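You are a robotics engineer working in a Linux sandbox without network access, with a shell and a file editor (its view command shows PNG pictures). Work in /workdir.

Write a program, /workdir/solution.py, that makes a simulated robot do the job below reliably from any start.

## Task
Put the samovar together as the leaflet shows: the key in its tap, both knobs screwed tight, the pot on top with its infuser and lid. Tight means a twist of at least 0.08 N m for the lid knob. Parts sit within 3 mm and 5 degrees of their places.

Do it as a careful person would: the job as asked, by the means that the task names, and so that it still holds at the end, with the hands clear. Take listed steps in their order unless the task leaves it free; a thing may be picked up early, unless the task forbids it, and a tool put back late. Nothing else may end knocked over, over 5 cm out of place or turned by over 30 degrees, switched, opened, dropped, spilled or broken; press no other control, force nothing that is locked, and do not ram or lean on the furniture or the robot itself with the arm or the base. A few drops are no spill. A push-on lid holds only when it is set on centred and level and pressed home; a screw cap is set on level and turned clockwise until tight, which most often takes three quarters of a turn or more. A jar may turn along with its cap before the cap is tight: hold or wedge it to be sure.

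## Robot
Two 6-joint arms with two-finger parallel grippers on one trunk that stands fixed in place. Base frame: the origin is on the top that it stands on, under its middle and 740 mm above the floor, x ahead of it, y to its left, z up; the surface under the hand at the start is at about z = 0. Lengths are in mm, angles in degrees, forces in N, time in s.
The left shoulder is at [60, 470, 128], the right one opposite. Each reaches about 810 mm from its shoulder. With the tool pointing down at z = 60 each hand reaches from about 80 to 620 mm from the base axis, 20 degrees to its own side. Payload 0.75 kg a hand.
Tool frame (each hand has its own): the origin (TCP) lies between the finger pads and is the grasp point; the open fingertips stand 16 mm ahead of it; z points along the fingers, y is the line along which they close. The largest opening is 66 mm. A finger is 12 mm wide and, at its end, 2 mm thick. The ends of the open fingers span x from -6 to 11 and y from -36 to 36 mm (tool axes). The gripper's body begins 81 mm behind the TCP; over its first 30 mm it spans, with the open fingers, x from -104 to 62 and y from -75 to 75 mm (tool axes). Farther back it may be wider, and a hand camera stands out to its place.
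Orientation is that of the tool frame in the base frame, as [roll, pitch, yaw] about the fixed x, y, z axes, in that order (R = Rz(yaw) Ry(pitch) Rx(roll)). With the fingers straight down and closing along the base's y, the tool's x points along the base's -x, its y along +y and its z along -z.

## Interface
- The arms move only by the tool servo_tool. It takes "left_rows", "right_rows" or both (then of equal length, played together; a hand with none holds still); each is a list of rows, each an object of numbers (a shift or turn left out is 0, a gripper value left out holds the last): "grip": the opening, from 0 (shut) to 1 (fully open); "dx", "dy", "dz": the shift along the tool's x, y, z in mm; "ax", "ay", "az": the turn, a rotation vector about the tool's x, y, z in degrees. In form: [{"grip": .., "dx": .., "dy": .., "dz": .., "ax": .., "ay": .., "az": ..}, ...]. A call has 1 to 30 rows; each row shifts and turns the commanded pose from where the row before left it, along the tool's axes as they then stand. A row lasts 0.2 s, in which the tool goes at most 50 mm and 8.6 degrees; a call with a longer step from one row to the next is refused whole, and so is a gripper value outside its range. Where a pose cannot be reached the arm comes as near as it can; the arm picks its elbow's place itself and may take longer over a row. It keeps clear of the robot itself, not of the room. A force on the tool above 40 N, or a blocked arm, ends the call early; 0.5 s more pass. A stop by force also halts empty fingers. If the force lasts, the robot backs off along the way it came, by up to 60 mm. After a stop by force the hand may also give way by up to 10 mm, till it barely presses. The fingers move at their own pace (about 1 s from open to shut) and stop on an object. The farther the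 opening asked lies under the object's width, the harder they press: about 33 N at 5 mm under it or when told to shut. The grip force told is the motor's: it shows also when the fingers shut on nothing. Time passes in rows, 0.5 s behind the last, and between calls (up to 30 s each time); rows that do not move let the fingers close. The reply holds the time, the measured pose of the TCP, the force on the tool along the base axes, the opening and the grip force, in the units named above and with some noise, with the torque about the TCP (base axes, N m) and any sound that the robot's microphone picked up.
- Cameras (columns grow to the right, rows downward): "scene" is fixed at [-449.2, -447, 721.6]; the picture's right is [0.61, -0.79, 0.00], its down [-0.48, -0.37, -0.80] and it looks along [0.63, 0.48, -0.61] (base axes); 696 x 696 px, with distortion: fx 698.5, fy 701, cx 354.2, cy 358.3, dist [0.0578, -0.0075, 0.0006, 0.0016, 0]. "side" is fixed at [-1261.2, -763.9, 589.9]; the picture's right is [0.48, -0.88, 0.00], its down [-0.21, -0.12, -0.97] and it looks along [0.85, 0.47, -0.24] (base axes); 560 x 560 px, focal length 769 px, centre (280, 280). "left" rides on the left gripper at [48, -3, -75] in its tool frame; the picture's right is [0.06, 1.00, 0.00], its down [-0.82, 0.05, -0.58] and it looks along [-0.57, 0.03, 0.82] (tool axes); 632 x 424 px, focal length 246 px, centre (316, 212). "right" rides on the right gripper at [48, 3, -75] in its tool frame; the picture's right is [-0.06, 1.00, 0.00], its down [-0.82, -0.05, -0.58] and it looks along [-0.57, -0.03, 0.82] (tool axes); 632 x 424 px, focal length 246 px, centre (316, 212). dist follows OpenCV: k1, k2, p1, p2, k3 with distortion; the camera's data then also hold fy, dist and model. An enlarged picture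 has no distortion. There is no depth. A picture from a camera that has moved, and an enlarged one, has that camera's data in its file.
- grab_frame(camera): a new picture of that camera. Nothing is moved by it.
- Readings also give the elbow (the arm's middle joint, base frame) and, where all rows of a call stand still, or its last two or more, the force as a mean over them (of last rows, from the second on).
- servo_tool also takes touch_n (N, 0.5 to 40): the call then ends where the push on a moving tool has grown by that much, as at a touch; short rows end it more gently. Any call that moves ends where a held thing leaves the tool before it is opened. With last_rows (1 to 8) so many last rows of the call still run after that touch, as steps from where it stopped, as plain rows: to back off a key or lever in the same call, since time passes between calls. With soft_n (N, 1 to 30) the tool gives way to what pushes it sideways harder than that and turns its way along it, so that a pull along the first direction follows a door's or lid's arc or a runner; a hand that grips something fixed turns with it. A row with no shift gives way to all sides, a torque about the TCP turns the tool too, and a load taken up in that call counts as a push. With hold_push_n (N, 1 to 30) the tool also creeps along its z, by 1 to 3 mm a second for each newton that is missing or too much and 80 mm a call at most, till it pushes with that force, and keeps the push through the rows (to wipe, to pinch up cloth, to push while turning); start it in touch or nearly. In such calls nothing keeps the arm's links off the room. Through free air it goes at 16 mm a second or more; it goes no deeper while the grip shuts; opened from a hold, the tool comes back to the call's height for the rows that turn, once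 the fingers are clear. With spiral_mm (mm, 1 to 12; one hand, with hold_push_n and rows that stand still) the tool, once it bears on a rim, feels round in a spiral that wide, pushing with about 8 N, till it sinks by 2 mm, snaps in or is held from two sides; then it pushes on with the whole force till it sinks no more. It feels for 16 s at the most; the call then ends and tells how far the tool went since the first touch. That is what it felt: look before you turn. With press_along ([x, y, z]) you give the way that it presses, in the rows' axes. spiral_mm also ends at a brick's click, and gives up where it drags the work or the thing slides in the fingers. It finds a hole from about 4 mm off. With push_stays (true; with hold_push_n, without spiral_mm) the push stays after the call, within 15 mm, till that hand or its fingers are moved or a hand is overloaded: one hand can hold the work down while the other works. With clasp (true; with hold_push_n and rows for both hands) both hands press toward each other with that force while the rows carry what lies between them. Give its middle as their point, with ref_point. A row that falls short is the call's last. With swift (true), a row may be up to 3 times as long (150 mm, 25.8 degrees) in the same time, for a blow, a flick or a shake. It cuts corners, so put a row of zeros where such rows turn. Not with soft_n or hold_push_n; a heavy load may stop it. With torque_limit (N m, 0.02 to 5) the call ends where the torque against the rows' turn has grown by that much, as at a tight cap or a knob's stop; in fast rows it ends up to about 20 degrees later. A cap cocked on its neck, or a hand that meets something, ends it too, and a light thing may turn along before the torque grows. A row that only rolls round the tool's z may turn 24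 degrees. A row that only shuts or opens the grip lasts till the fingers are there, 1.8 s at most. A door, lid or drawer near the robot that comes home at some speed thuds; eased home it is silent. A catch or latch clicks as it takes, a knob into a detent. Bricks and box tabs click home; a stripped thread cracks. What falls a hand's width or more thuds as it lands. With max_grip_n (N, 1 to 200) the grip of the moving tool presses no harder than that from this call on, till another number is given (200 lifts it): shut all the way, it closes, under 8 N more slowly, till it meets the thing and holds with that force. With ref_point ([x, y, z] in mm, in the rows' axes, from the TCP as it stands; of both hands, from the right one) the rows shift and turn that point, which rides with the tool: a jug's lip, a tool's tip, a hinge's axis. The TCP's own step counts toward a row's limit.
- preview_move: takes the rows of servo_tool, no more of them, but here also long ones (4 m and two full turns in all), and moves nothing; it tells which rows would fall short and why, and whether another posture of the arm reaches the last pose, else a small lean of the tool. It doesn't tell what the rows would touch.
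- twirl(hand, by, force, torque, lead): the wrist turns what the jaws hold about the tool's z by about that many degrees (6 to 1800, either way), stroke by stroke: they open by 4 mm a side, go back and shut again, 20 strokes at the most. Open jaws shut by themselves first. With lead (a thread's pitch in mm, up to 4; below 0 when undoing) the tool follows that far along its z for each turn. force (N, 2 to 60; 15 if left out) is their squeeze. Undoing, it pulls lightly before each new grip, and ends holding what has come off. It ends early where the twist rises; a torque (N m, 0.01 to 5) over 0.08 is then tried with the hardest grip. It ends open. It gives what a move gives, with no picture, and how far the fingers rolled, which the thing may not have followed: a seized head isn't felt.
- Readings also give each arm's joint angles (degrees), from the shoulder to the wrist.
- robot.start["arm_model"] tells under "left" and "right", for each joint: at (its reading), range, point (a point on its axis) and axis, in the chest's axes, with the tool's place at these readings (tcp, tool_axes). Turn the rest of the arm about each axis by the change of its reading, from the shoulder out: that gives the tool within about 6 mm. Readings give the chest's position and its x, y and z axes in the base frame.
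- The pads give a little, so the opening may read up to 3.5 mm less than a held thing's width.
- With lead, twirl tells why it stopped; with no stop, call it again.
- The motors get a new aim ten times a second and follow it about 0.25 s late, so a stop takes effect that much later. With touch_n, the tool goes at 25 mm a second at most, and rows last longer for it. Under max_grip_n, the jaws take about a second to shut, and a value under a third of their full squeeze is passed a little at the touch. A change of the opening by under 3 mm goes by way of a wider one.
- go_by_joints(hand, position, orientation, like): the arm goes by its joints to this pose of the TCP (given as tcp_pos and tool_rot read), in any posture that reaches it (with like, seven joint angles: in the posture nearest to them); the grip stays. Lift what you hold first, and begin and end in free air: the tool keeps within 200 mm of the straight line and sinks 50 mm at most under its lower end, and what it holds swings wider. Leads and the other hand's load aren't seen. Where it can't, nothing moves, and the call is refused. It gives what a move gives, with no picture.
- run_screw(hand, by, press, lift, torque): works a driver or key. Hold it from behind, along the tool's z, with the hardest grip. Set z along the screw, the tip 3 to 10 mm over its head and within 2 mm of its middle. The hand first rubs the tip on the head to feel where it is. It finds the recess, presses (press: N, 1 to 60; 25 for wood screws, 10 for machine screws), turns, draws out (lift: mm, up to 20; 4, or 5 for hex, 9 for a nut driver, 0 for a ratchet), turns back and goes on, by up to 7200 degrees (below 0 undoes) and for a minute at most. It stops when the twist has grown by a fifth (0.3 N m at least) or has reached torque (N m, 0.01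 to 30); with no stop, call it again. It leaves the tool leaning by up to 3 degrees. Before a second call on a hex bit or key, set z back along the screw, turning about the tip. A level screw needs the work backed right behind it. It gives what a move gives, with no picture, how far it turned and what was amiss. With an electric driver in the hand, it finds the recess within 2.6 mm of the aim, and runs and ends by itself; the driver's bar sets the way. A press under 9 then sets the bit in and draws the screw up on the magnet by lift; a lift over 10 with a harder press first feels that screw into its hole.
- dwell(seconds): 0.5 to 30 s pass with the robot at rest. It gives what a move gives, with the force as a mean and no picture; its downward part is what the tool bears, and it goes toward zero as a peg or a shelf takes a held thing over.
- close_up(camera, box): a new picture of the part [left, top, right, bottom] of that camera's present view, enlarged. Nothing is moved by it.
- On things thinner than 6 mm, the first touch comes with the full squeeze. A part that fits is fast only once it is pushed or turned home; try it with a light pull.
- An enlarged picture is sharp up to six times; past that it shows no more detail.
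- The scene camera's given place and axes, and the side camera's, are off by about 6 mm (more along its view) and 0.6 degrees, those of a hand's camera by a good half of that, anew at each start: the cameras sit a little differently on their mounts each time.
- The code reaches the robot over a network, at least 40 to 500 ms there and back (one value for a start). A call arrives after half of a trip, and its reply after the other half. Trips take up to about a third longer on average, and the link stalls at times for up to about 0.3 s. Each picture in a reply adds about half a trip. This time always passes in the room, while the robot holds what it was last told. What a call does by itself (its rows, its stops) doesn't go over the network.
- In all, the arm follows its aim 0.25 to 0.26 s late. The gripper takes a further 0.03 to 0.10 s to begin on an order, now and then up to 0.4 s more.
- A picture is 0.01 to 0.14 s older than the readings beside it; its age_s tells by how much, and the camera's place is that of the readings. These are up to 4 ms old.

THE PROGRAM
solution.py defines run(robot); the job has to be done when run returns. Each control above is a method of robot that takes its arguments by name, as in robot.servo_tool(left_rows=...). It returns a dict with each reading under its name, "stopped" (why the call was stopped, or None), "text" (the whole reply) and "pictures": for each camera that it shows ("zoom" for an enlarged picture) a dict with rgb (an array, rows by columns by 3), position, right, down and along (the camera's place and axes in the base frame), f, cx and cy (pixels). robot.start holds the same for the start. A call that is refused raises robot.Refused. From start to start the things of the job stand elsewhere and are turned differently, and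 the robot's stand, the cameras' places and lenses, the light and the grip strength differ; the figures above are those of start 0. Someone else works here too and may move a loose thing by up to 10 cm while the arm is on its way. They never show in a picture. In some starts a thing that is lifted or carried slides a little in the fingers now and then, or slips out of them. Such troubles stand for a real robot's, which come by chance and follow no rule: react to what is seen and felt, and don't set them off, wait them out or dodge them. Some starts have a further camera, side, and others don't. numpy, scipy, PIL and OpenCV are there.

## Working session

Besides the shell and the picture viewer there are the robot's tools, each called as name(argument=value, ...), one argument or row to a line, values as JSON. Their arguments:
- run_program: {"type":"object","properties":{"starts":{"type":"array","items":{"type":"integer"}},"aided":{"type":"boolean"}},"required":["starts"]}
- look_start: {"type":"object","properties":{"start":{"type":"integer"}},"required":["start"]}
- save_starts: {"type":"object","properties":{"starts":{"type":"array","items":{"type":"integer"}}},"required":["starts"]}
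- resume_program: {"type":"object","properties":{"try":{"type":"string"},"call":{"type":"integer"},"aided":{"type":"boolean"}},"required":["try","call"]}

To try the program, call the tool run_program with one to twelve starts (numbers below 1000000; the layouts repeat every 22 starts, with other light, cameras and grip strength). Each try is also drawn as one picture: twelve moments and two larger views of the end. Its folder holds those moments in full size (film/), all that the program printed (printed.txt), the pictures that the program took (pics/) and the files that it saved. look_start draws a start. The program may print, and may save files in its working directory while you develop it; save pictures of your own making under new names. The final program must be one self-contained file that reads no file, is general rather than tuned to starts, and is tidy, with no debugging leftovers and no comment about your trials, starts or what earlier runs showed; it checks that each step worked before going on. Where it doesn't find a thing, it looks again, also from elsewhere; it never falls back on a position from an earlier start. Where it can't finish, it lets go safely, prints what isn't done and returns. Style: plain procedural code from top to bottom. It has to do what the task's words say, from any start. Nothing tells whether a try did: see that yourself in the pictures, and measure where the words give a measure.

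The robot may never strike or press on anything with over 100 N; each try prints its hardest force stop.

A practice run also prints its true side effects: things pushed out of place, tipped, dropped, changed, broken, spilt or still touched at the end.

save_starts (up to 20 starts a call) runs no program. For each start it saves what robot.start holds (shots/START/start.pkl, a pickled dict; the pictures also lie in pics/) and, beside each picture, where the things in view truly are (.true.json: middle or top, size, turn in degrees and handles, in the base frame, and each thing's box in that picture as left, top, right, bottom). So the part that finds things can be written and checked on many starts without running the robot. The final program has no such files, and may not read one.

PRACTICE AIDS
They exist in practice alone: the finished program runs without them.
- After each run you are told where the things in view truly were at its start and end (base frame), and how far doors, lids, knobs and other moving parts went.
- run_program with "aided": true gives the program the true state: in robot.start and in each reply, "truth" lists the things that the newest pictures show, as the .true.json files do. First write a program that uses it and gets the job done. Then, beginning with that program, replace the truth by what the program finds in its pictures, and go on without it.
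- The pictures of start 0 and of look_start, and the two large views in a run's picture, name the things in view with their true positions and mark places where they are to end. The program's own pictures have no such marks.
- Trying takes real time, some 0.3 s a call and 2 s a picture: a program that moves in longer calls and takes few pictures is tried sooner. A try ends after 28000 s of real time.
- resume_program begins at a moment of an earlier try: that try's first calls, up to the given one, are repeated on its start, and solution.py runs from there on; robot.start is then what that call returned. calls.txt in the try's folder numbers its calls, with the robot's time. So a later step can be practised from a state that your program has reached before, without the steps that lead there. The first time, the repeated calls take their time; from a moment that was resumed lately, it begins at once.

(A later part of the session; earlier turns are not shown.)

```bash
cd /workdir && cat p/6_moving.py; cat trace.py; cat tr.sh
```

```text
# ---------------------------------------------------------------- keeping clear

FULL_GAP = 66.3
# Upright cylinders round the trunk, and the fence that keeps the hands off the standing leaflet.
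TRUNK = [(0, 0, 55, 0, 60), (0, 0, 42, 60, 120), (-25, 0, 40, 120, 250), (-75, 0, 55, 250, 800)]
FENCE_X, FENCE_SLOPE, FENCE_TOP = 365, 0.35, 280


def finger_points(gap):
    sections = [(z, -1.4 - 0.36 * (16 - z), 8.2 + 0.2 * (16 - z), 0.1 * (16 - z), 2.4 + 0.43 * (16 - z))
                for z in (16, 8, 0, -10, -22, -35, -50, -65)]
    return np.array([(x, side * (gap / 2 + y), z) for z, x0, x1, y0, y1 in sections
                     for x in (x0, (x0 + x1) / 2, x1) for y in (y0, y1) for side in (1, -1)])


HAND_POINTS = np.array([(x, y, z) for x in (-45, -10, 30, 62) for y in (-75, -38, 0, 38, 75) for z in (-81, -125)]
                       + [(x, y, z) for x in (-104, -75) for y in (-35, 0, 35) for z in (-81, -125)]
                       + [(x, y, -66) for x in (40, 60) for y in (-12, 12)], float)


def link_points(frames):
    """Middles of balls, 40 mm in radius, that cover the upper arm, the forearm and the wrist."""
    shoulder, elbow, wrist, tool = [frames[i][:3, 3] for i in (1, 2, 4, 5)]
    return np.r_[np.linspace(shoulder, elbow, 7), np.linspace(elbow, wrist, 7)[1:], [0.7 * wrist + 0.3 * tool]]


def bulk_at(name, T):
    return [(*moved(T, (x, y, foot))[:2], r, T[2, 3] + foot, T[2, 3] + top)
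            for x, y, r, foot, top in PARTS[name]['bulk']]


def obstacles(cell, hand, but=()):
    """Upright cylinders round all that a hand has to avoid."""
    found = TRUNK + [(*cell[h]['shoulder'][:2], 90, 0, 130) for h in HANDS]
    for name in parts_known(cell):
        if name not in but and not rides_on(cell, name, hand):
            found += bulk_at(name, where(cell, name))
    if 'body' not in cell['pose']:
        found.append((250, 0, 150, 0, 190))
    other = cell[OTHER[hand]]
    frames = arm_frames(other, other['joints'])
    found += [(x, y, 50, z - 50, z + 50) for x, y, z in link_points(frames)[3:]]
    points = moved(frames[-1], np.r_[HAND_POINTS[::3], finger_points(other['gap'])[::12]])
    return np.array(found + [(x, y, 28, z - 28, z + 28) for x, y, z in points])


def room_round(points, cylinders):
    """Least distance from the points to the cylinders, the table and the fence."""
    x, y, z = points.T[:, :, None]
    aside = np.hypot(x - cylinders[:, 0], y - cylinders[:, 1]) - cylinders[:, 2]
    above = np.maximum(cylinders[:, 3] - z, z - cylinders[:, 4])
    apart = np.hypot(np.maximum(aside, 0), np.maximum(above, 0)) + np.minimum(np.maximum(aside, above), 0)
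    fence = np.max([FENCE_X + FENCE_SLOPE * z - x, z - FENCE_TOP, -y], 0)
    return min(apart.min(initial=1e3), z.min() - TRAY_FLOOR, fence.min())


def held_points(cell, hand):
    """Points round what the hand holds, in the tool's frame."""
    rings = [moved(cell['pose'][name], ring(r, z, 16) + (x, y, 0))
             for name in parts_known(cell) if cell['parent'][name] == hand
             for x, y, r, foot, top in PARTS[name]['bulk'] for z in (foot, top)]
    return np.vstack([np.zeros((0, 3)), *rings])


def joints_for(cell, hand, T):
    """The joint readings at which the tool truly is at T."""
    return arm_joints(cell[hand], inv(cell['pose'][hand + ' stand']) @ T) - cell[hand]['error']


def ease(cell, hand, joints):
    """How far, in degrees, a posture is from the joints' limits and from where the waist must swing."""
    reach = LINKS[1] * np.sin(np.radians(joints[1])) + LINKS[2] * np.sin(np.radians(joints[1] + joints[2]))
    return min((joints - LOWEST).min(), (HIGHEST - joints).min(), (reach - 65) / 3)


def room(cell, hand, joints, points, cylinders):
    """Clearance of the arm, the hand and further points that ride with the tool."""
    frames = [cell['pose'][hand + ' stand'] @ frame for frame in arm_frames(cell[hand], joints + cell[hand]['error'])]
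    links, body = link_points(frames), moved(frames[-1], np.r_[HAND_POINTS, points])
    own = (np.linalg.norm(body[:, None] - links[:5], axis=2) - (82, 70, 60, 55, 55)).min()
    return min(room_round(body, cylinders), room_round(links[5:], cylinders) - 40, own)


# ---------------------------------------------------------------- moving

SLACK = np.array([0.15, 1.0, 0.4, 0.15, 0.2, 0.15])  # what a joint's command loses where it turns back


def note_reply(cell, reply):
    cell['reply'] = reply
    for hand in HANDS:
        note_joints(cell, hand, read_tool(reply, hand))
        cell[hand]['gap'] = reply[hand + '_finger_gap']


def drive(cell, hand, postures, **options):
    """Commands the arm through these joint readings, one a row; True if a torque limit ended it."""
    arm = cell[hand]
    for first in range(0, len(postures), 30):
        rows = []
        for joints in postures[first:first + 30]:
            T = arm_frames(arm, joints)[-1]
            rows.append(dict(zip(('dx', 'dy', 'dz', 'ax', 'ay', 'az'), between(arm['command'], T).tolist())))
            arm['way'] = np.clip(arm['way'] + 2 * (joints - arm_joints(arm, arm['command'])) / SLACK, -1, 1)
            arm['command'] = T
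        reply = cell['robot'].servo_tool(**{hand + '_rows': rows}, **options)
        note_reply(cell, reply)
        if reply['stopped'] or 'out of reach' in reply['text']:
            arm['command'] = read_tool(reply, hand)
            if 'torque_limit' in options and 'torque' in (reply['stopped'] or ''):
                return True
            short = re.findall(r'short by ([\d.]+) mm and ([\d.]+) degrees', reply['text'])
            if reply['stopped'] or np.array(short or 99, float).max() > 8:
                raise RuntimeError(reply['stopped'] or 'a pose was out of reach')
    return False


def set_gap(cell, hand, gap):
    rows = [dict(grip=float(np.clip(gap / FULL_GAP, 0, 1))), {}]
    note_reply(cell, cell['robot'].servo_tool(**{hand + '_rows': rows}))


def paced(arm, corners, speed):
    """Postures, one a row, along straight stretches in joint space, easing in and out."""
    fine = np.vstack([np.linspace(a, b, 30) for a, b in zip(corners, corners[1:])])
    tools = [arm_frames(arm, joints)[-1] for joints in fine]
    steps = np.array([between(A, B) for A, B in zip(tools, tools[1:])])
    cost = np.max([np.linalg.norm(steps[:, :3], axis=1) / speed, np.linalg.norm(steps[:, 3:], axis=1) / 7,
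                   abs(np.diff(fine, axis=0)).max(1) / 9], 0)
    done = np.r_[0, np.cumsum(cost + 1e-9)]
    count = int(done[-1]) + 4
    pace = np.minimum(np.minimum(np.arange(count) + 1, count - np.arange(count)), 3)
    marks = np.cumsum(pace) / pace.sum() * done[-1]
    return list(np.array([np.interp(marks, done, column) for column in fine.T]).T)


def travel(cell, hand, goal):
    """Goes to a tool pose through free air, by a detour if the direct way is not clear."""
    arm, cylinders = cell[hand], obstacles(cell, hand)
    load = held_points(cell, hand)
    points = np.r_[finger_points(arm['gap']), load]
    start, end = arm['joints'], joints_for(cell, hand, goal)
    ends = [room(cell, hand, joints, points, cylinders) for joints in (start, end)]

    def clear(a, b):
        for joints in np.linspace(a, b, int(abs(b - a).max() / 2.5) + 2)[1:]:
            wanted = min([22] + [e - 2 + abs(joints - q).max() for e, q in zip(ends, (start, end))])
            if room(cell, hand, joints, points, cylinders) < wanted:
                return False
        return True

    rng = np.random.default_rng(0)
    raised = [[joints_for(cell, hand, pose((0, 0, up)) @ T) for up in (40, 80, 130, 200)]
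              for T in (where(cell, hand), goal)]
    routes = [[]] + [[q] for q in raised[0] + raised[1]] + [[a, b] for a in raised[0] for b in raised[1]]
    routes += [[start + (end - start) * rng.uniform() + rng.normal(0, 1, 6) * (20, 25, 25, 15, 25, 15)]
               for _ in range(300)]
    routes = [[start, *route, end] for route in routes if all(ease(cell, hand, q) > -3 for q in route)]
    for route in sorted(routes, key=lambda r: np.linalg.norm(np.diff(r, axis=0) * (2, 2, 2, 1, 1, 0.5), axis=1).sum()):
        if all(clear(a, b) for a, b in zip(route, route[1:])):
            route[0] = arm_joints(arm, arm['command'])
            drive(cell, hand, paced(arm, route, 25 if len(load) else 40) + [end] * 3)
            return
    raise RuntimeError('no clear way')


def slack_for(arm, step):
    """What must be added to a step of the joints' commands to overcome their friction."""
    return SLACK / 2 * (np.sign(step) - arm['way']) * np.minimum(abs(step) / 0.2, 1)


def glide(cell, hand, goal, speed=8):
    """Goes to a tool pose in a straight line, keeping the lead that the command has over the joints."""
    arm, T = cell[hand], where(cell, hand)
    twist = between(T, goal)
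    count = int(max(np.linalg.norm(twist[:3]) / speed, np.linalg.norm(twist[3:]) / 3)) + 1
    path = [joints_for(cell, hand, twisted(T, twist * (k + 1) / count)) for k in range(count)]
    if ease(cell, hand, path[-1]) < -6:
        raise RuntimeError('a pose was out of reach')
    lead = arm_joints(arm, arm['command']) - arm['joints'] + slack_for(arm, path[-1] - arm['joints'])
    drive(cell, hand, [joints + lead for joints in path + path[-1:] * 2])


def steer(cell, hand, miss, point):
    """One small step that moves a frame riding with the tool by a twist, sparing joints that would turn back."""
    arm = cell[hand]
    weight = np.array([1, 1, 1, 1.5, 1.5, 1.2])
    slopes = weight[:, None] * (adjoint(inv(point)) @ arm_slopes(arm_frames(arm, arm['joints'] + arm['error'])))
    damping = np.full(6, 0.3)
    for _ in range(2):
        step = np.linalg.solve(slopes.T @ slopes + np.diag(damping), slopes.T @ (weight * miss))
        damping = 0.3 + 3 * (SLACK * (np.sign(step) - arm['way'])) ** 2
    step, before = step * (abs(step) > 0.025), arm['joints']
    drive(cell, hand, [arm_joints(arm, arm['command']) + np.clip(step + slack_for(arm, step), -2.5, 2.5)] * 3)
    arm['way'] = np.where((arm['joints'] - before) * np.sign(step) > 0.08, np.sign(step), arm['way'])


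def settle(cell, hand, goal, point, within=0.6, along=1.5):
    """Steers till a frame riding with the tool is at the goal; along its z it may be farther off."""
    for _ in range(10):
        miss = between(where(cell, hand) @ point, goal)
        if np.hypot(*miss[:2]) < within and abs(miss[2]) < along and np.linalg.norm(miss[3:]) < 1.2:
            return
        miss[2] -= np.clip(miss[2], -along / 2, along / 2)
        steer(cell, hand, 0.75 * miss, point)


def vantage(cell, hand, target, distance, sights, bearing=0, keep_off=()):
    """A free tool pose whose camera sees a point past the fingers, as near to the wishes as can be.

    sights are angles from straight down, the best first; bearing turns the view away from the arm's own line.
    """
    arm, cylinders = cell[hand], np.array([*obstacles(cell, hand), *keep_off])
    points = np.r_[finger_points(FULL_GAP), held_points(cell, hand)]
    outward = np.degrees(np.arctan2(*(np.asarray(target) - arm['shoulder'])[1::-1]))
    best, best_merit = None, -np.inf
    for rank, sight in enumerate(sights):
        for aside in range(-90, 91, 15):
            for farther in (0, 30, 60):
                spot_in_tool = arm['mount'][:3, 3] + (distance + farther) * rot((0, -12, 0))[:, 2]
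                T = pointing(target, outward + bearing + aside, sight - 12) @ pose(-spot_in_tool)
                joints = joints_for(cell, hand, T)
                margin = min(ease(cell, hand, joints) - 2, room(cell, hand, joints, points, cylinders) - 25)
                merit = min(margin, 10) - 4 * rank - abs(aside) / 6 - farther / 6
                if margin > 0 and merit > best_merit:
                    best, best_merit = T, merit
    return best


def park(cell, hand):
    goal = pointing((210, 300 * SIDE[hand], 260), -48 * SIDE[hand], 0)
    if abs(joints_for(cell, hand, goal) - cell[hand]['joints']).max() > 4:
        travel(cell, hand, goal)




# ---- development tracing
import pickle as _pk, traceback as _tb
np.set_printoptions(precision=1,suppress=True,linewidth=200)
_LOG=[]; _C={}; _OUT=open('trace.txt','w')
def say(*a): print(f"[{_C.get('n',0)}]",*a,file=_OUT,flush=True)
def _wrap(name,after=None,before=None):
    f=globals()[name]
    def g(*a,**k):
        if before: before(*a,**k)
        r=f(*a,**k)
        if after: after(r,*a,**k)
        return r
    globals()[name]=g
def _photo(r,cell,hand,*a): _C['pic']=_C.get('pic',-1)+1; r['id']=_C['pic']
def _match(r,cell,hand,picture,name,search=None):
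    sh,(sl,ex,tw,left)=r; T=relative(cell,hand+' camera',name)[0]
    sig=float(np.sqrt(tw@np.linalg.inv(ex)@tw)); W=where(cell,name)[:3,:3]
    say(f"  see {hand} {name} #{len(_LOG)} share {sh:.2f} sig {sig:.1f} d",W@tw[:3],W@tw[3:],'search' if search is not None else '')
    view=inv(where(cell,hand+' camera'))
    _LOG.append(dict(hand=hand,name=name,pid=picture['id'],pic=dict(picture,rgb=cv2.imencode('.jpg',picture['rgb'],[1,97,cv2.IMWRITE_JPEG_SAMPLING_FACTOR,cv2.IMWRITE_JPEG_SAMPLING_FACTOR_444])[1]),T=T,fit=twisted(T,tw),expected=ex,share=sh,search=search,parent=dict(cell['parent']),truth=dict(_C.get('truth',{})),call=_C.get('n',0),
        poses={n:view@where(cell,n) for n in parts_known(cell)+list(HANDS)},view=view,gaps={h:cell[h]['gap'] for h in HANDS},joints=cell[hand]['joints'].copy(),way=cell[hand]['way'].copy()))
_wrap('photo',_photo); _wrap('match_part',_match)
_wrap('look',lambda r,c,h,n,*a: r is None and say('  unseen',h,n))
_wrap('look_at_fingers',lambda r,c,h: say('fingers',h,r,between(c[h]['mount'],c['pose'][h+' camera'])))
_wrap('confirm',lambda r,c,h,n,p: say('confirm',h,n,r,p,(where(c,n)[:3,3],round(heading(where(c,n)),1)) if r else ''))
_wrap('plan_grip',lambda r,c,h,n: say('plan',h,n,'tilt',round(np.degrees(np.arcsin(r[2,0]))),'joints',joints_for(c,h,where(c,n)@r)))
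_wrap('plan_turn',lambda r,c,h,n,s: r is not None and say('turn',h,n,round(heading(r)),'joints',joints_for(c,h,s@r@inv(c['pose'][n]))))
_wrap('travel',lambda r,c,h,g: say('travel',h,g[:3,3],'miss',between(where(c,h),g)))
_wrap('settle',lambda r,c,h,g,p,*a: say('settle',_C['n']-_C['n0'],'miss',between(where(c,h)@p,g)),lambda *a:_C.update(n0=_C['n']))
_wrap('set_gap',lambda r,c,h,g: say('gap',h,round(g,1),c[h]['gap'],c['reply'][h+'_gripper_force']))
def _steer(r,c,h,m,p):
    if _C.get('seat') is not None: say('   low',between(_C['seat'],where(c,h)@p),c['reply'][h+'_mean force'])
_wrap('steer',_steer)
_wrap('lower',lambda r,*a:(_C.update(seat=None),say('lowered',round(r,1))),lambda c,h,n,s,*a,**k:_C.update(seat=s))
_cs=check_seat
def check_seat(c,h,n,place):
    try: _cs(c,h,n,place)
    finally:
        if n in c['pose']: say('SEAT',n,between(place,where(c,n))[[0,1,2,5]],'lean',round(lean(where(c,n)),1),'lidyaw',round(heading(c['pose']['lid']),1),'TRUTH',' '.join(f"{k.split()[-1][:5]}:{t['centre'][0]:.0f},{t['centre'][1]:.0f},{t['foot_top_z'][0]:.0f}/{t['yaw']:.0f}/{t['tilt']}" for k,t in _C.get('truth',{}).items() if t['centre'][2]>90 and 'leaflet' not in k))
_wrap('new_cell',lambda r,rb:_C.update(cell=r))
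_DR=[]
def _tk(c):
    T=_C.get('truth',{}); k=[t for n,t in T.items() if 'knob' in n and t['centre'][2]>150]; h=where(c,c['task'][0])[:3,3]
    k=min(k,key=lambda t:np.linalg.norm(t['centre']-h)) if k else dict(yaw=0)
    return f"lid {T['samovar lid']['yaw']-T['brass samovar']['yaw']:.0f} knob {(k['yaw']-T['samovar lid']['yaw'])%360:.0f}" if 'samovar lid' in T else ''
def _drive(r,c,h,ps,**k):
    a=c[h]; rp=c['reply']; _DR.append(dict(call=_C['n'],hand=h,n=len(ps),cmd=arm_joints(a,a['command']),q=a['joints'].copy(),way=a['way'].copy(),err=a['error'].copy(),f=rp.get(h+'_mean force',rp[h+'_ft_force']),tq=rp[h+'_wrist_torque'],t=rp.get('t')))
    if _C.get('rolling'): say('ROLL' if k else 'roll','STOP' if r else '',round(a['joints'][5],1),round(twist_felt(c,h),3),'fz',round(_DR[-1]['f'][2]),_tk(c))
_wrap('drive',_drive)
_wrap('roll_on',lambda r,*a:_C.update(rolling=0),lambda *a:_C.update(rolling=1))
_wrap('let_go',lambda r,c,h,n:_C.update(rolling=0))
_wrap('look_at_lid',lambda r,c,h: say('LID',between(pose(PARTS['lid']['seat']),c['pose']['lid']),[(t['centre'],t['yaw']) for n,t in _C.get('truth',{}).items() if n in('samovar lid','brass samovar','tap key')]))
_print=print
def print(*a,**k):
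    _print(*a,**k)
    if not k and 'cell' in _C: say('TROUBLE',*a,[(n,t['centre'],t['tilt']) for n,t in _C.get('truth',{}).items() if a and str(a[0]).split(':')[0].split()[-1] in n])
_run=run
class _Spy:
    def __init__(s,r): s.r=r; s.start=r.start; s.Refused=r.Refused
    def __getattr__(s,k):
        def f(**a):
            _C['n']=_C.get('n',0)+1; r=getattr(s.r,k)(**a)
            T=_C.setdefault('truth',{}); new=r.get('truth') or []
            if any(t['name']=='lid knob' for t in new): [T.pop(n) for n in list(T) if 'knob' in n]
            for i,t in enumerate(new): T[t['name']+(str(i) if t['name']=='lid knob' else '')]=t
            odd=[l for l in r['text'].split('\n') if not l.startswith(('t:','left_','right_','chest ','left joints allow','right joints allow')) and 'f, cx and cy' not in l and l.strip()]
            if (r['stopped'] or odd) and k!='grab_frame': say('!!',k,r['stopped'],odd)
            if k=='twirl': say('twirl',a,r[a['hand']+'_tcp_pos'],r[a['hand']+'_tool_rot'],r[a['hand']+'_finger_gap'])
            return r
        return f
def run(robot):
    try: _run(_Spy(robot))
    except Exception: say(_tb.format_exc()); print(_tb.format_exc()[-300:])
    c=_C['cell']; say('END',{n:(where(c,n)[:3,3].round(1).tolist(),round(heading(where(c,n)),1)) for n in parts_known(c)},[c[h]['error'] for h in HANDS])
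    _pk.dump(_LOG,open('log.pkl','wb')); _pk.dump(_DR,open('drive.pkl','wb'))
#!/bin/bash
# brief trace: tr.sh RUN START [regex] [width]
grep -E "SEAT|TROUBLE|lowered|!!|Error|${3:-XXXX}" runs/$1_start$2/trace.txt | grep -v "the torque grew" | cut -c1-${4:-200}
```

```bash
cd /workdir && ./tr.sh 021 4 "plan |confirm" 260 | tail -50; echo; ./tr.sh 021 3 "plan |travel" 260 | tail -32
```

```text
[829] confirm right pot False [ 205.  -239.     4.2] 
[830] confirm right pot False [73.  17.   4.2] 
[831] confirm right pot False [119.   25.    4.2] 
[834] confirm right pot False [ 203.  -239.     4.2] 
[835] confirm right pot False [ 187.  -249.     4.2] 
[836] confirm right pot False [369.   -5.    4.2] 
[839] confirm right pot False [ 209.  -243.     4.2] 
[840] confirm right pot False [ 245.  -227.     4.2] 
[841] confirm right pot False [ 207.  -261.     4.2] 
[844] confirm right pot False [ 207.  -239.     4.2] 
[845] confirm right pot False [151.  101.    4.2] 
[846] confirm right pot False [149.  -11.    4.2] 
[849] confirm right pot False [ 211.  -239.     4.2] 
[850] confirm right pot False [ 241.  -147.     4.2] 
[851] confirm right pot False [ 239.  -125.     4.2] 
[854] confirm right pot False [425.   49.    4.2] 
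[855] confirm right pot False [399.   59.    4.2] 
[856] confirm right pot False [427.   19.    4.2] 
[859] confirm right pot False [-77.  -91.    4.2] 
[860] confirm right pot False [ 65.  -41.    4.2] 
[861] confirm right pot False [ 87.  -61.    4.2] 
[865] confirm left pot False [359.  307.    4.2] 
[866] confirm left pot False [339.  299.    4.2] 
[867] confirm left pot False [419.  315.    4.2] 
[870] confirm left pot False [341.  217.    4.2] 
[871] confirm left pot False [-77.  225.    4.2] 
[872] confirm left pot False [339.  255.    4.2] 
[875] confirm left pot False [349.  177.    4.2] 
[876] confirm left pot False [-77.  145.    4.2] 
[877] confirm left pot False [-77.  191.    4.2] 
[880] confirm left pot False [423.   83.    4.2] 
[881] confirm left pot False [415.  101.    4.2] 
[882] confirm left pot False [411.  319.    4.2] 
[885] confirm left pot False [393.  251.    4.2] 
[886] confirm left pot False [423.  223.    4.2] 
[887] confirm left pot False [359.  275.    4.2] 
[890] confirm left pot False [395.  221.    4.2] 
[891] confirm left pot False [353.  217.    4.2] 
[892] confirm left pot False [-75.   27.    4.2] 
[895] confirm left pot False [387.  305.    4.2] 
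[896] confirm left pot False [373.  397.    4.2] 
[897] confirm left pot False [415.  223.    4.2] 
[900] confirm left pot False [409.  157.    4.2] 
[901] confirm left pot False [435.  261.    4.2] 
[902] confirm left pot False [401.  219.    4.2] 
[905] confirm left pot False [-79.  151.    4.2] 
[906] confirm left pot False [-79.   75.    4.2] 
[907] confirm left pot False [-7.  75.   4.2] 
[907] TROUBLE pot: it was not found [('flowered samovar pot', [207.0, -241.0, 46.0], 66), ('china pot lid', [182.0, -316.0, 21.0], 0)]
[908] TROUBLE Not done: pot, infuser, pot lid []

[243] travel right [  78.9 -293.6  169.9] miss [ 0.6  0.  -0.6  0.1  0.1 -0.1]
[248] travel right [  73.8 -198.4  169.9] miss [-5.3 -0.3 -0.5 -0.1 -0.2 -0.3]
[251] travel right [ 254.  -210.8  169.9] miss [-2.1 -1.2 -0.7  0.2 -0.1  0.4]
[256] travel right [ 193.8 -351.6  169.9] miss [ 1.7  1.1 -1.   0.2 -0.4  0.2]
[261] travel right [ 144.  -129.2  169.9] miss [-6.6  0.  -0.1  0.   0.1 -0.2]
[266] travel right [ 303.4 -322.2  169.9] miss [ 0.  -0.  -5.8  0.6 -1.   0.2]
[271] travel right [ 302.3 -134.6  199.4] miss [-1.5 -0.7  0.1  0.4 -0.1 -0.4]
[276] travel right [   2.9 -297.1  169.9] miss [-1.5 -0.   0.9 -0.3 -0.5 -0.2]
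[279] TROUBLE key: it was not found [('tap key', [59.0, -49.0, 9.0], 99)]
[280] travel right [ 210. -300.  260.] miss [-3.4  0.1  0.4  0.2  0.1  0.3]
[281] travel left [173.6 254.3 170.3] miss [-3.9  2.1 11.3 -1.3  2.  -0.5]
[284] travel left [ 78.  293.  170.3] miss [-2.  -0.2  6.5 -0.4  1.4 -0.8]
[286] travel left [ 72.9 197.8 170.3] miss [-8.2  1.4 11.5 -0.4  1.2 -0.4]
[291] travel left [253.7 209.8 170.3] miss [-5.4  0.1 10.  -1.5  1.1 -0.7]
[294] travel left [193.6 350.6 170.3] miss [ 0.5 -0.8  3.7 -1.8  0.9 -0.9]
[298] travel left [143.6 130.3 170.3] miss [-6.9 -2.5 13.2 -1.3  0.6 -0.6]
[303] travel left [303.5 321.2 170.3] miss [ 0.3 -0.5  3.  -2.2 -0.4 -0.8]
[307] travel left [297.6 138.3 229.4] miss [-7.1 -0.6 10.1 -1.5  1.2 -0.6]
[309] travel left [  1.9 296.9 170.3] miss [-4.   2.4  7.1  0.5  0.8 -0.4]
[312] travel left [210. 300. 260.] miss [-7.6 -2.9  5.7 -1.8  1.1 -0.8]
[313] travel right [ 174.1 -255.2  169.9] miss [-1.8  0.2  4.9  0.4  0.8 -0.3]
[318] travel right [  78.9 -293.6  169.9] miss [ 2.2 -0.  -0.2  0.1 -0.1 -0.4]
[323] travel right [  73.8 -198.4  169.9] miss [-5.7  1.6 -1.  -0.1 -0.2 -0.3]
[327] travel right [ 254.  -210.8  169.9] miss [-4.4 -2.5 -1.7  0.3 -0.1  0.3]
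[332] travel right [ 193.8 -351.6  169.9] miss [ 1.2 -1.  -2.6  0.2 -0.2  0. ]
[337] travel right [ 144.  -129.2  169.9] miss [-2.8  2.  -0.5  0.1  0.1 -0.2]
[342] travel right [ 303.4 -322.2  169.9] miss [ 1.5 -0.5 -6.   0.5 -1.3  0.1]
[347] travel right [ 302.3 -134.6  199.4] miss [-3.8 -0.4  1.3  0.5  0.  -0.4]
[352] travel right [   2.9 -297.1  169.9] miss [ 1.3  0.6 -1.3 -0.3 -0.5  0. ]
[354] TROUBLE key: it was not found [('tap key', [59.0, -49.0, 9.0], 99)]
[355] travel right [ 210. -300.  260.] miss [-6.5 -2.2  0.1  0.3  0.2  0.2]
[355] TROUBLE Not done: key, lid, left knob, right knob, crown, pot, infuser, pot lid []
```

```bash
cd /workdir && ./tr.sh 021 20 "plan |LID" 300; echo; ./tr.sh 021 18 "LID" 300;  echo; ./tr.sh 021 12 "plan " 330 | tail -22
```

```text
[48] plan left key tilt 0 joints [-91.1  -1.5 126.1  -1.1  56.3 -78.5]
[63] !! servo_tool stopped in row 8 (left hand): the held thing left the tool; the commanded pose is now the measured one ['stopped in row 8 (left hand): the held thing left the tool; the commanded pose is now the measured one']
[63] TROUBLE key: stopped in row 8 (left hand): the held thing left the tool; the commanded pose is now the measured one [('tap key', [48.0, 233.0, 38.0], 0)]
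[69] plan left key tilt 0 joints [-91.2  -1.5 126.1  -1.1  56.4 -78.6]
[116] lowered 2.6
[147] lowered 2.8
[180] lowered 2.2
[184] SEAT key [-0.3 -0.4  0.9  0.6] lean 0.7 lidyaw -102.3 TRUTH samov:226,-7,0/-88/0 key:146,-9,80/93/0
[184] plan left lid tilt -15 joints [-54.4  -3.3 133.2  -2.8  36.1   4.7]
[223] lowered 1.6
[227] SEAT lid [ 0.6 -0.6  1.  -0. ] lean 0.0 lidyaw -0.0 TRUTH samov:226,-7,0/-88/0 key:146,-9,80/93/0 lid:261,-4,176/-87/0
[228] plan left left knob tilt 25 joints [-75.6   2.8 133.9  -2.   69.3   0.2]
[267] lowered 0.5
[273] SEAT left knob [  0.4  -1.1  -0.  110.4] lean 0.7 lidyaw 0.2 TRUTH samov:226,-7,0/-88/0 key:146,-9,80/93/0 lid:262,-4,176/-86/0 knob7:258,52,189/60/0
[364] LID [-1.2 -0.3  1.6  0.1 -0.1 -0.1] [([227.0, -6.0, 92.0], -87.0), ([147.0, -10.0, 110.0], 94.0), ([260.0, -2.0, 201.0], -89.0)]
[367] SEAT left knob [-1.1 -0.3  3.3 -1.5] lean 3.8 lidyaw -1.3 TRUTH samov:227,-6,0/-87/0 key:147,-10,80/94/0 lid:260,-2,171/-89/5 knob7:258,54,191/59/5
[367] TROUBLE left knob: it does not sit right [('lid knob7', [258.0, 54.0, 206.0], 5), ('lid knob8', [76.0, 289.0, 18.0], 0)]
[392] LID [-4.4 -3.7  2.6 -3.   5.4 -2. ] [([227.0, -6.0, 92.0], -87.0), ([147.0, -10.0, 110.0], 94.0), ([260.0, 0.0, 201.0], -89.0)]
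[394] SEAT left knob [-0.3 -0.3  0.8 -2.1] lean 6.6 lidyaw -2.1 TRUTH samov:227,-6,0/-87/0 key:147,-10,80/94/0 lid:260,0,169/-89/6 knob7:259,56,193/59/6
[394] plan left right knob tilt -20 joints [-100.8    1.1  133.6   15.5   60.5 -141.1]
[445] lowered 0.7
[451] SEAT right knob [-0.1  0.   0.6 18.2] lean 6.3 lidyaw -1.7 TRUTH samov:227,-6,0/-87/0 key:147,-10,80/94/0 lid:260,0,169/-89/6 knob7:260,56,193/58/6 knob8:261,-56,187/151/6
[494] !! servo_tool stopped in row 6 (right hand): the held thing left the tool; the commanded pose is now the measured one ['stopped in row 6 (right hand): the held thing left the tool; the commanded pose is now the measured one']
[494] TROUBLE right knob: stopped in row 6 (right hand): the held thing left the tool; the commanded pose is now the measured one [('lid knob7', [280.0, 51.0, 205.0], 5), ('lid knob8', [256.0, -58.0, 203.0], 5)]
[589] TROUBLE right knob: it is no longer where it was [('lid knob7', [238.0, 43.0, 203.0], 10), ('lid knob8', [307.0, -45.0, 206.0], 10)]
[594] TROUBLE right knob: it is no longer where it was [('lid knob7', [238.0, 43.0, 203.0], 10), ('lid knob8', [307.0, -45.0, 206.0], 10)]
[597] TROUBLE right knob: it is no longer where it was [('lid knob7', [238.0, 43.0, 203.0], 10), ('lid knob8', [307.0, -45.0, 206.0], 10)]
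[600] TROUBLE right knob: it is no longer where it was [('lid knob7', [238.0, 43.0, 203.0], 10), ('lid knob8', [307.0, -45.0, 206.0], 10)]
[602] TROUBLE Not done: right knob, lid, crown, pot, infuser, pot lid []

[83] lowered 1.2
[87] SEAT key [-1.8  0.   0.  -0.2] lean 1.7 lidyaw -88.0 TRUTH samov:197,28,0/-86/0 key:118,22,80/-86/0
[116] lowered 0.3
[120] SEAT lid [0.4 1.1 0.3 0.2] lean 0.2 lidyaw 0.2 TRUTH samov:197,28,0/-86/0 key:118,22,80/-86/0 lid:235,31,176/-86/0
[156] lowered 0.2
[160] SEAT left knob [ -0.1   0.4   0.3 -90.7] lean 0.5 lidyaw -0.6 TRUTH samov:197,28,0/-86/0 key:118,22,80/-86/0 lid:234,31,176/-86/0 knob8:231,87,189/-84/0
[244] LID [-0.4 -0.1  1.8  0.   0.2 -1. ] [([197.0, 28.0, 92.0], -86.0), ([118.0, 21.0, 110.0], -86.0), ([233.0, 30.0, 198.0], -87.0)]
[246] SEAT left knob [-0.3 -0.2  0.5 -1. ] lean 0.7 lidyaw -1.0 TRUTH samov:197,28,0/-86/0 key:118,21,80/-86/0 lid:233,30,176/-87/0 knob8:231,86,186/-85/0
[284] lowered 0.3
[290] SEAT right knob [  0.2  -0.1   0.2 119.2] lean 1.2 lidyaw -0.8 TRUTH samov:197,28,0/-86/0 key:118,21,80/-86/0 lid:233,29,176/-88/0 knob7:236,-27,189/66/0 knob8:231,85,186/-85/0
[386] LID [ 0.3  0.8  1.6  0.1  0.3 -2.7] [([197.0, 28.0, 92.0], -86.0), ([118.0, 22.0, 110.0], -86.0), ([234.0, 30.0, 198.0], -98.0)]
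[388] SEAT right knob [ 0.2 -6.8 -1.7 -2.8] lean 2.1 lidyaw -2.7 TRUTH samov:197,28,0/-86/0 key:118,22,80/-86/0 lid:234,30,176/-98/0 knob7:226,-25,186/58/0 knob8:242,86,186/-96/0
[388] TROUBLE right knob: it does not sit right [('lid knob7', [226.0, -25.0, 200.0], 0), ('lid knob8', [242.0, 86.0, 200.0], 0)]
[391] TROUBLE right knob: it is no longer where it was [('lid knob7', [226.0, -25.0, 200.0], 0), ('lid knob8', [242.0, 86.0, 200.0], 0)]
[423] LID [ 0.3  1.1  1.6  0.1  0.3 -3.5] [([197.0, 28.0, 92.0], -86.0), ([118.0, 22.0, 110.0], -86.0), ([234.0, 30.0, 198.0], -100.0)]
[425] SEAT right knob [ 0.4 -4.9 -0.7 -3.6] lean 0.8 lidyaw -3.6 TRUTH samov:197,28,0/-86/0 key:118,22,80/-86/0 lid:234,30,176/-100/0 knob7:224,-25,186/53/0 knob8:244,85,186/-98/0
[425] TROUBLE right knob: it does not sit right [('lid knob7', [224.0, -25.0, 200.0], 0), ('lid knob8', [244.0, 85.0, 200.0], 0)]
[457] LID [ 0.8  1.1  1.5 -0.   0.4 -5.9] [([197.0, 28.0, 92.0], -86.0), ([118.0, 22.0, 110.0], -86.0), ([234.0, 29.0, 198.0], -102.0)]
[459] SEAT right knob [-0.7 -7.1 -2.  -5.9] lean 1.6 lidyaw -5.9 TRUTH samov:197,28,0/-86/0 key:118,22,80/-86/0 lid:234,29,176/-102/0 knob7:222,-26,186/55/0 knob8:245,84,186/-100/0
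[459] TROUBLE right knob: it does not sit right [('lid knob7', [222.0, -26.0, 200.0], 0), ('lid knob8', [245.0, 84.0, 200.0], 0)]
[496] LID [ 1.2  1.1  1.5 -0.   0.4 -8.8] [([197.0, 28.0, 92.0], -86.0), ([118.0, 22.0, 110.0], -86.0), ([234.0, 29.0, 198.0], -104.0)]
[498] SEAT right knob [-0.3 -2.1 -0.3 -8.8] lean 1.1 lidyaw -8.8 TRUTH samov:197,28,0/-86/0 key:118,22,80/-86/0 lid:234,29,176/-104/0 knob7:220,-26,186/49/0 knob8:247,83,186/-102/0
[531] LID [-0.4  0.   0.   0.   0.1 -2.6] [([197.0, 28.0, 92.0], -86.0), ([118.0, 22.0, 110.0], -86.0), ([233.0, 30.0, 198.0], -97.0)]
[557] LID [-0.4 -0.2  0.   0.   0.  -1. ] [([197.0, 28.0, 92.0], -86.0), ([118.0, 22.0, 110.0], -86.0), ([233.0, 31.0, 198.0], -96.0)]
[609] lowered 0.4
[615] SEAT crown [ -1.5   0.3   0.3 -12.4] lean 0.4 lidyaw -2.4 TRUTH samov:197,28,0/-86/0 key:118,22,80/-86/0 lid:233,31,176/-95/0 crown:233,32,197/-167/0 knob7:228,-25,186/58/0 knob8:239,87,186/-93/0
[663] lowered 0.2
[668] SEAT pot [-0.9  0.   0.3 -0.6] lean 0.4 lidyaw -8.4 TRUTH samov:197,28,0/-86/0 key:118,22,80/-86/0 lid:233,31,176/-95/0 crown:233,32,197/-167/0 pot:233,30,220/-87/0 knob7:228,-25,186/58/0 knob8:239,87,186/-93/0
[718] lowered -0.7
[724] SEAT infuser [ -0.3  -0.7  -0.1 179.5] lean 0.3 lidyaw -8.6 TRUTH samov:197,28,0/-86/0 key:118,22,80/-86/0 lid:233,31,176/-95/0 crown:233,32,197/-167/0 pot:233,31,220/-87/0 infus:233,32,258/8/0 knob7:228,-25,186/58/0 knob8:239,87,186/-93/0
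[761] lowered 0.1
[765] SEAT pot lid [  0.2  -0.1   0.  159.5] lean 0.4 lidyaw -8.5 TRUTH samov:197,28,0/-86/0 key:118,22,80/-86/0 lid:233,31,176/-95/0 crown:233,32,197/-167/0 pot:233,31,220/-87/0 infus:233,33,258/8/0 lid:233,32,296/25/0 knob7:228,-25,186/58/0 knob8:239,87,186/-93/0
[767] TROUBLE The samovar is put together. []

[291] !! servo_tool None ["left hand out of reach, approached as far as the arm can: row 1 (row 1: the arm would meet the robot's body; short by 7.0 mm and 0.0 degrees)"]
[292] !! servo_tool None ["left hand out of reach, approached as far as the arm can: row 1 (row 1: the arm would meet the robot's body; short by 6.0 mm and 0.0 degrees)"]
[293] !! servo_tool None ["left hand out of reach, approached as far as the arm can: row 1 (row 1: the arm would meet the robot's body; short by 7.0 mm and 0.0 degrees)"]
[294] !! servo_tool None ["left hand out of reach, approached as far as the arm can: row 1 (row 1: the arm would meet the robot's body; short by 6.0 mm and 0.0 degrees)"]
[295] !! servo_tool None ["left hand out of reach, approached as far as the arm can: row 1 (row 1: the arm would meet the robot's body; short by 6.0 mm and 0.0 degrees)"]
[296] !! servo_tool None ["left hand out of reach, approached as far as the arm can: row 1 (row 1: the arm would meet the robot's body; short by 4.0 mm and 0.0 degrees)"]
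[297] !! servo_tool None ["left hand out of reach, approached as far as the arm can: row 1 (row 1: the arm would meet the robot's body; short by 17.0 mm and 1.0 degrees)"]
[297] TROUBLE right knob: a pose was out of reach [('lid knob7', [59.0, 355.0, 18.0], 0), ('lid knob8', [238.0, 91.0, 200.0], 0)]
[299] plan left right knob tilt 30 joints [-82.4   3.2 135.9  -7.7  70.1  -4. ]
[307] !! servo_tool None ["left hand out of reach, approached as far as the arm can: row 2 (row 2: the arm would meet the robot's body; short by 4.0 mm and 0.0 degrees)"]
[308] !! servo_tool None ["left hand out of reach, approached as far as the arm can: row 1 (row 1: the arm would meet the robot's body; short by 15.0 mm and 1.0 degrees)"]
[308] TROUBLE right knob: a pose was out of reach [('lid knob7', [59.0, 355.0, 18.0], 0), ('lid knob8', [238.0, 91.0, 200.0], 0)]
[310] plan left right knob tilt 30 joints [-104.     2.6  136.6    4.8   69.7   12. ]
[314] !! servo_tool None ["left hand out of reach, approached as far as the arm can: row 2 (row 2: the arm would meet the robot's body; short by 6.0 mm and 0.0 degrees)"]
[316] !! servo_tool None ["left hand out of reach, approached as far as the arm can: row 1 (row 1: the arm would meet the robot's body; short by 16.0 mm and 1.0 degrees)"]
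[316] TROUBLE right knob: a pose was out of reach [('lid knob7', [59.0, 355.0, 18.0], 0), ('lid knob8', [238.0, 91.0, 200.0], 0)]
[318] plan left right knob tilt 30 joints [-75.    2.1 137.  -12.   69.4  -9.4]
[325] !! servo_tool None ["left hand out of reach, approached as far as the arm can: row 1 (row 1: the arm would meet the robot's body; short by 4.0 mm and 0.0 degrees)"]
[329] !! servo_tool None ["left hand out of reach, approached as far as the arm can: row 1 (row 1: the arm would meet the robot's body; short by 5.0 mm and 0.0 degrees)"]
[330] !! servo_tool None ["left hand out of reach, approached as far as the arm can: row 1 (row 1: the arm would meet the robot's body; short by 17.0 mm and 1.0 degrees)"]
[330] TROUBLE right knob: a pose was out of reach [('lid knob7', [59.0, 355.0, 18.0], 0), ('lid knob8', [238.0, 91.0, 200.0], 0)]
[333] TROUBLE Not done: right knob, lid, crown, pot, infuser, pot lid []
```

View /workdir/runs/021_start4/film.png

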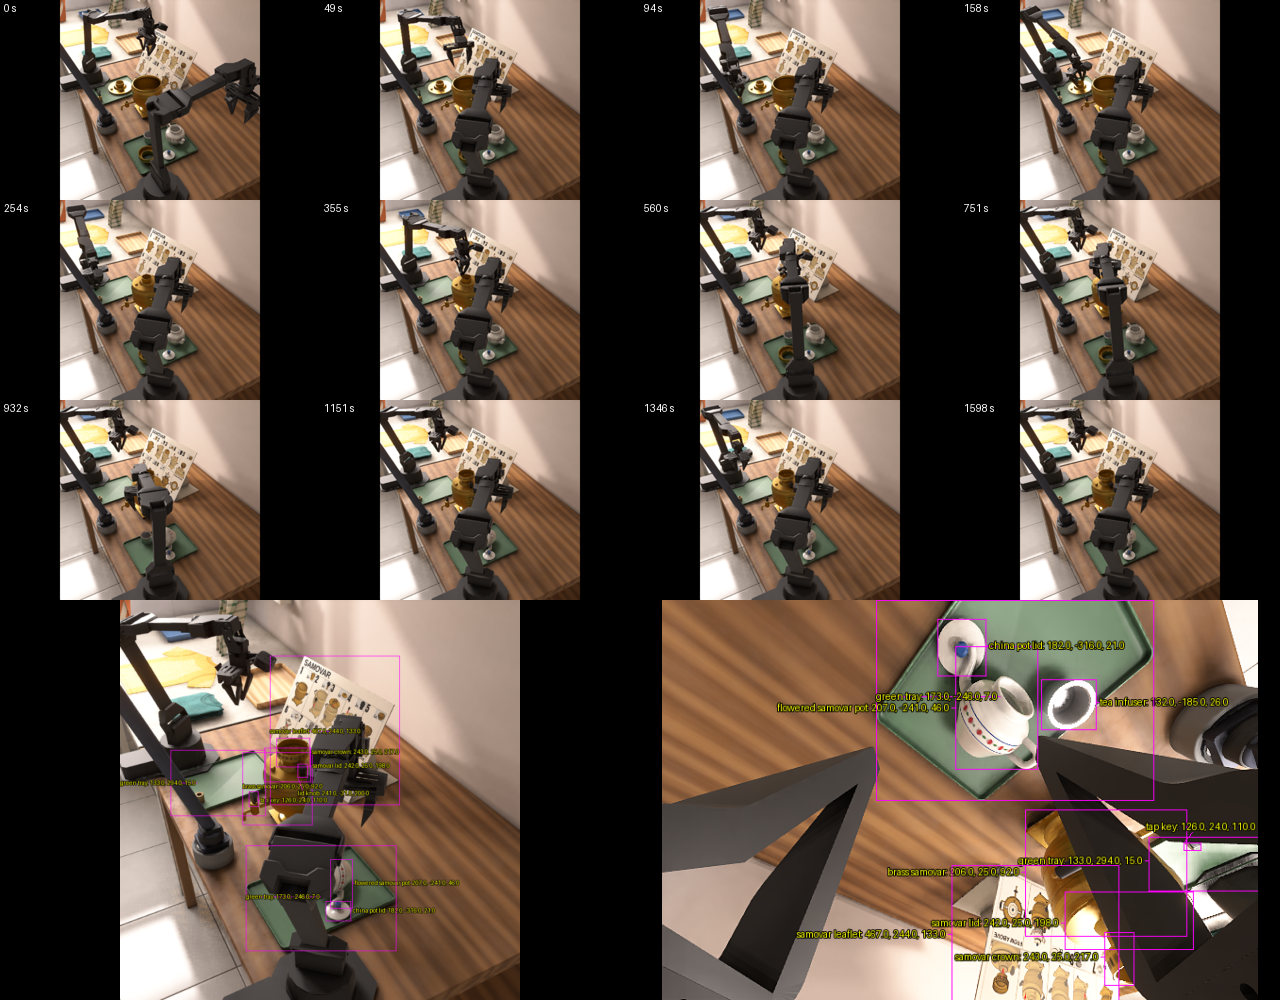

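```bash
cd /workdir && grep -n -B12 -A3 "held thing left" runs/021_start4/trace.txt | grep -v "^--" | cut -c1-190 | head -60; echo ======; grep -B14 -A2 "!! servo_tool stopped in row 27" runs/021_start3/trace.txt | cut -c1-190
```

```text
122-[102]   see left key #49 share 0.60 sig 0.8 d [-0.2 -1.   0.9] [-1.1 -0.8 -0.3] 
123-[102]   unseen right key
124-[102] SEAT key [ 0.8 -0.1  0.4 -0.2] lean 1.1 lidyaw -86.4 TRUTH samov:205,24,0/-91/0 key:125,25,80/89/0
125-[102] plan left lid tilt -10 joints [-55.9 -11.5 139.3   0.8  40.5   0.3]
126-[103] travel left [175.  301.4 101.8] miss [ 0.1  1.7  0.  -0.1 -0.4  0. ]
127-[104] gap left 64 63.6 0.2
128-[105]   see left lid #50 share 0.66 sig 1.2 d [-0.6 -0.1 -0.1] [0.3 0.3 0.2] 
129-[106] settle 1 miss [-1.2 -0.4  6.7  0.   0.3 -0.4]
130-[108]   see left lid #51 share 0.62 sig 0.6 d [-0.  -0.1 -0.1] [0.1 0.1 0.1] 
131-[108] settle 0 miss [ 0.6 -0.8  4.6  0.2  0.5  0.3]
132-[112] settle 3 miss [ 0.5  0.4 -0.1  0.1 -0.  -0.1]
133-[113] gap left 0 49.4 27.1
134:[114] !! servo_tool stopped in row 10 (left hand): the held thing left the tool; the commanded pose is now the measured one ['stopped in row 10 (left hand): the held thing left the tool;
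135:[114] TROUBLE lid: stopped in row 10 (left hand): the held thing left the tool; the commanded pose is now the measured one [('samovar lid', [180.0, 298.0, 26.0], 0), ('china pot lid', [1
136-[115] gap left 0 0.1 21.6
137-[116] gap left 64 63.8 0.1
138-[118] travel left [174.  254.3 170.3] miss [-2.1 -0.5 -0.9  0.3 -0.1  0.1]
468-[521] travel right [ 248.1 -275.4  140.8] miss [0.5 1.4 0.5 1.5 0.4 0.5]
469-[522] gap right 66.3 65.8 0.0
470-[523]   see right pot #156 share 0.60 sig 0.8 d [-1.  -0.3 -0.8] [-0.1  0.1 -0.4] 
471-[524]   see right infuser #157 share 0.71 sig 1.3 d [-0.8 -0.9  0.4] [-0.3  0.2  0.1] 
472-[526] settle 2 miss [0.7 0.7 6.1 0.7 0.8 0.5]
473-[528]   see right pot #158 share 0.60 sig 1.0 d [-0.1 -0.1  0.3] [-0.3  0.2  0.1] 
474-[529] settle 1 miss [-0.2 -0.9  2.2  0.1 -0.2 -0.1]
475-[531] settle 1 miss [-0.2 -0.4  0.   0.  -0.  -0.3]
476-[532] gap right 0 54.0 26.9
477-[534]   see right pot #159 share 0.56 sig 0.7 d [-0.7  0.6 -0.2] [-0.1  0.3  0.7] 
478-[534] turn right pot 0 joints [67.2 25.4 49.5  7.  75.6 -3.6]
479-[535] travel left [193.2 149.1 350. ] miss [-4.4 -1.8 -0.8  0.5 -0.5  0.1]
480:[536] !! servo_tool stopped in row 10 (right hand): the held thing left the tool; the commanded pose is now the measured one ['stopped in row 10 (right hand): the held thing left the too
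481:[536] TROUBLE pot: stopped in row 10 (right hand): the held thing left the tool; the commanded pose is now the measured one [('flowered samovar pot', [207.0, -241.0, 46.0], 66), ('china 
482-[537] gap right 0 0.1 21.2
483-[538] gap right 66.3 65.8 0.1
484-[540] travel left [210. 300. 260.] miss [-3.9 -0.7 -2.5 -0.  -0.   0.1]
======
[44] travel right [ 210. -300.  260.] miss [ 0.6  0.2 -1.4  0.4 -0.   0.5]
[44] plan left key tilt 0 joints [-97.    2.  122.4   3.5  53.1  76.3]
[45] travel left [ 36.  215.3 118.2] miss [-0.9 -2.8  3.6  0.7 -0.5  0.2]
[46] gap left 45.6 45.1 0.0
[47]   see left key #41 share 0.62 sig 1.2 d [-1.4 -0.   1.8] [-0.2  0.4 -0.2] 
[48]   see left left knob #42 share 0.76 sig 1.2 d [-0.1  0.7 -1.1] [ 1.1 -0.3  0. ] 
[48]   see left right knob #43 share 0.78 sig 0.4 d [-0.2  0.7 -0.7] [ 0.2 -0.1  0. ] 
[50] settle 2 miss [-0.9  0.5  5.6  0.  -0.3 -0.1]
[52]   see left key #44 share 0.59 sig 0.9 d [-0.3  0.5  0.3] [-0.   0.1 -0.2] 
[52] settle 0 miss [1.  0.4 5.2 0.  0.2 0.1]
[54] settle 1 miss [-0.3  0.5  0.9  0.   0.  -0.2]
[55] gap left 0 32.4 29.6
[57]   see left key #45 share 0.62 sig 1.6 d [ 0.9  0.3 -2.5] [-0.5 -1.6 -0.1] 
[57] turn left key 0 joints [-85.5  35.1  62.6   4.9  79.4 -90.1]
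[58] !! servo_tool stopped in row 27 (left hand): the held thing left the tool; the commanded pose is now the measured one ['heard: thud', 'stopped in row 27 (left hand): the held thing left
[58] TROUBLE key: stopped in row 27 (left hand): the held thing left the tool; the commanded pose is now the measured one [('tap key', [78.0, -25.0, 18.0], 74)]
[59] gap left 0 0.1 21.0
```

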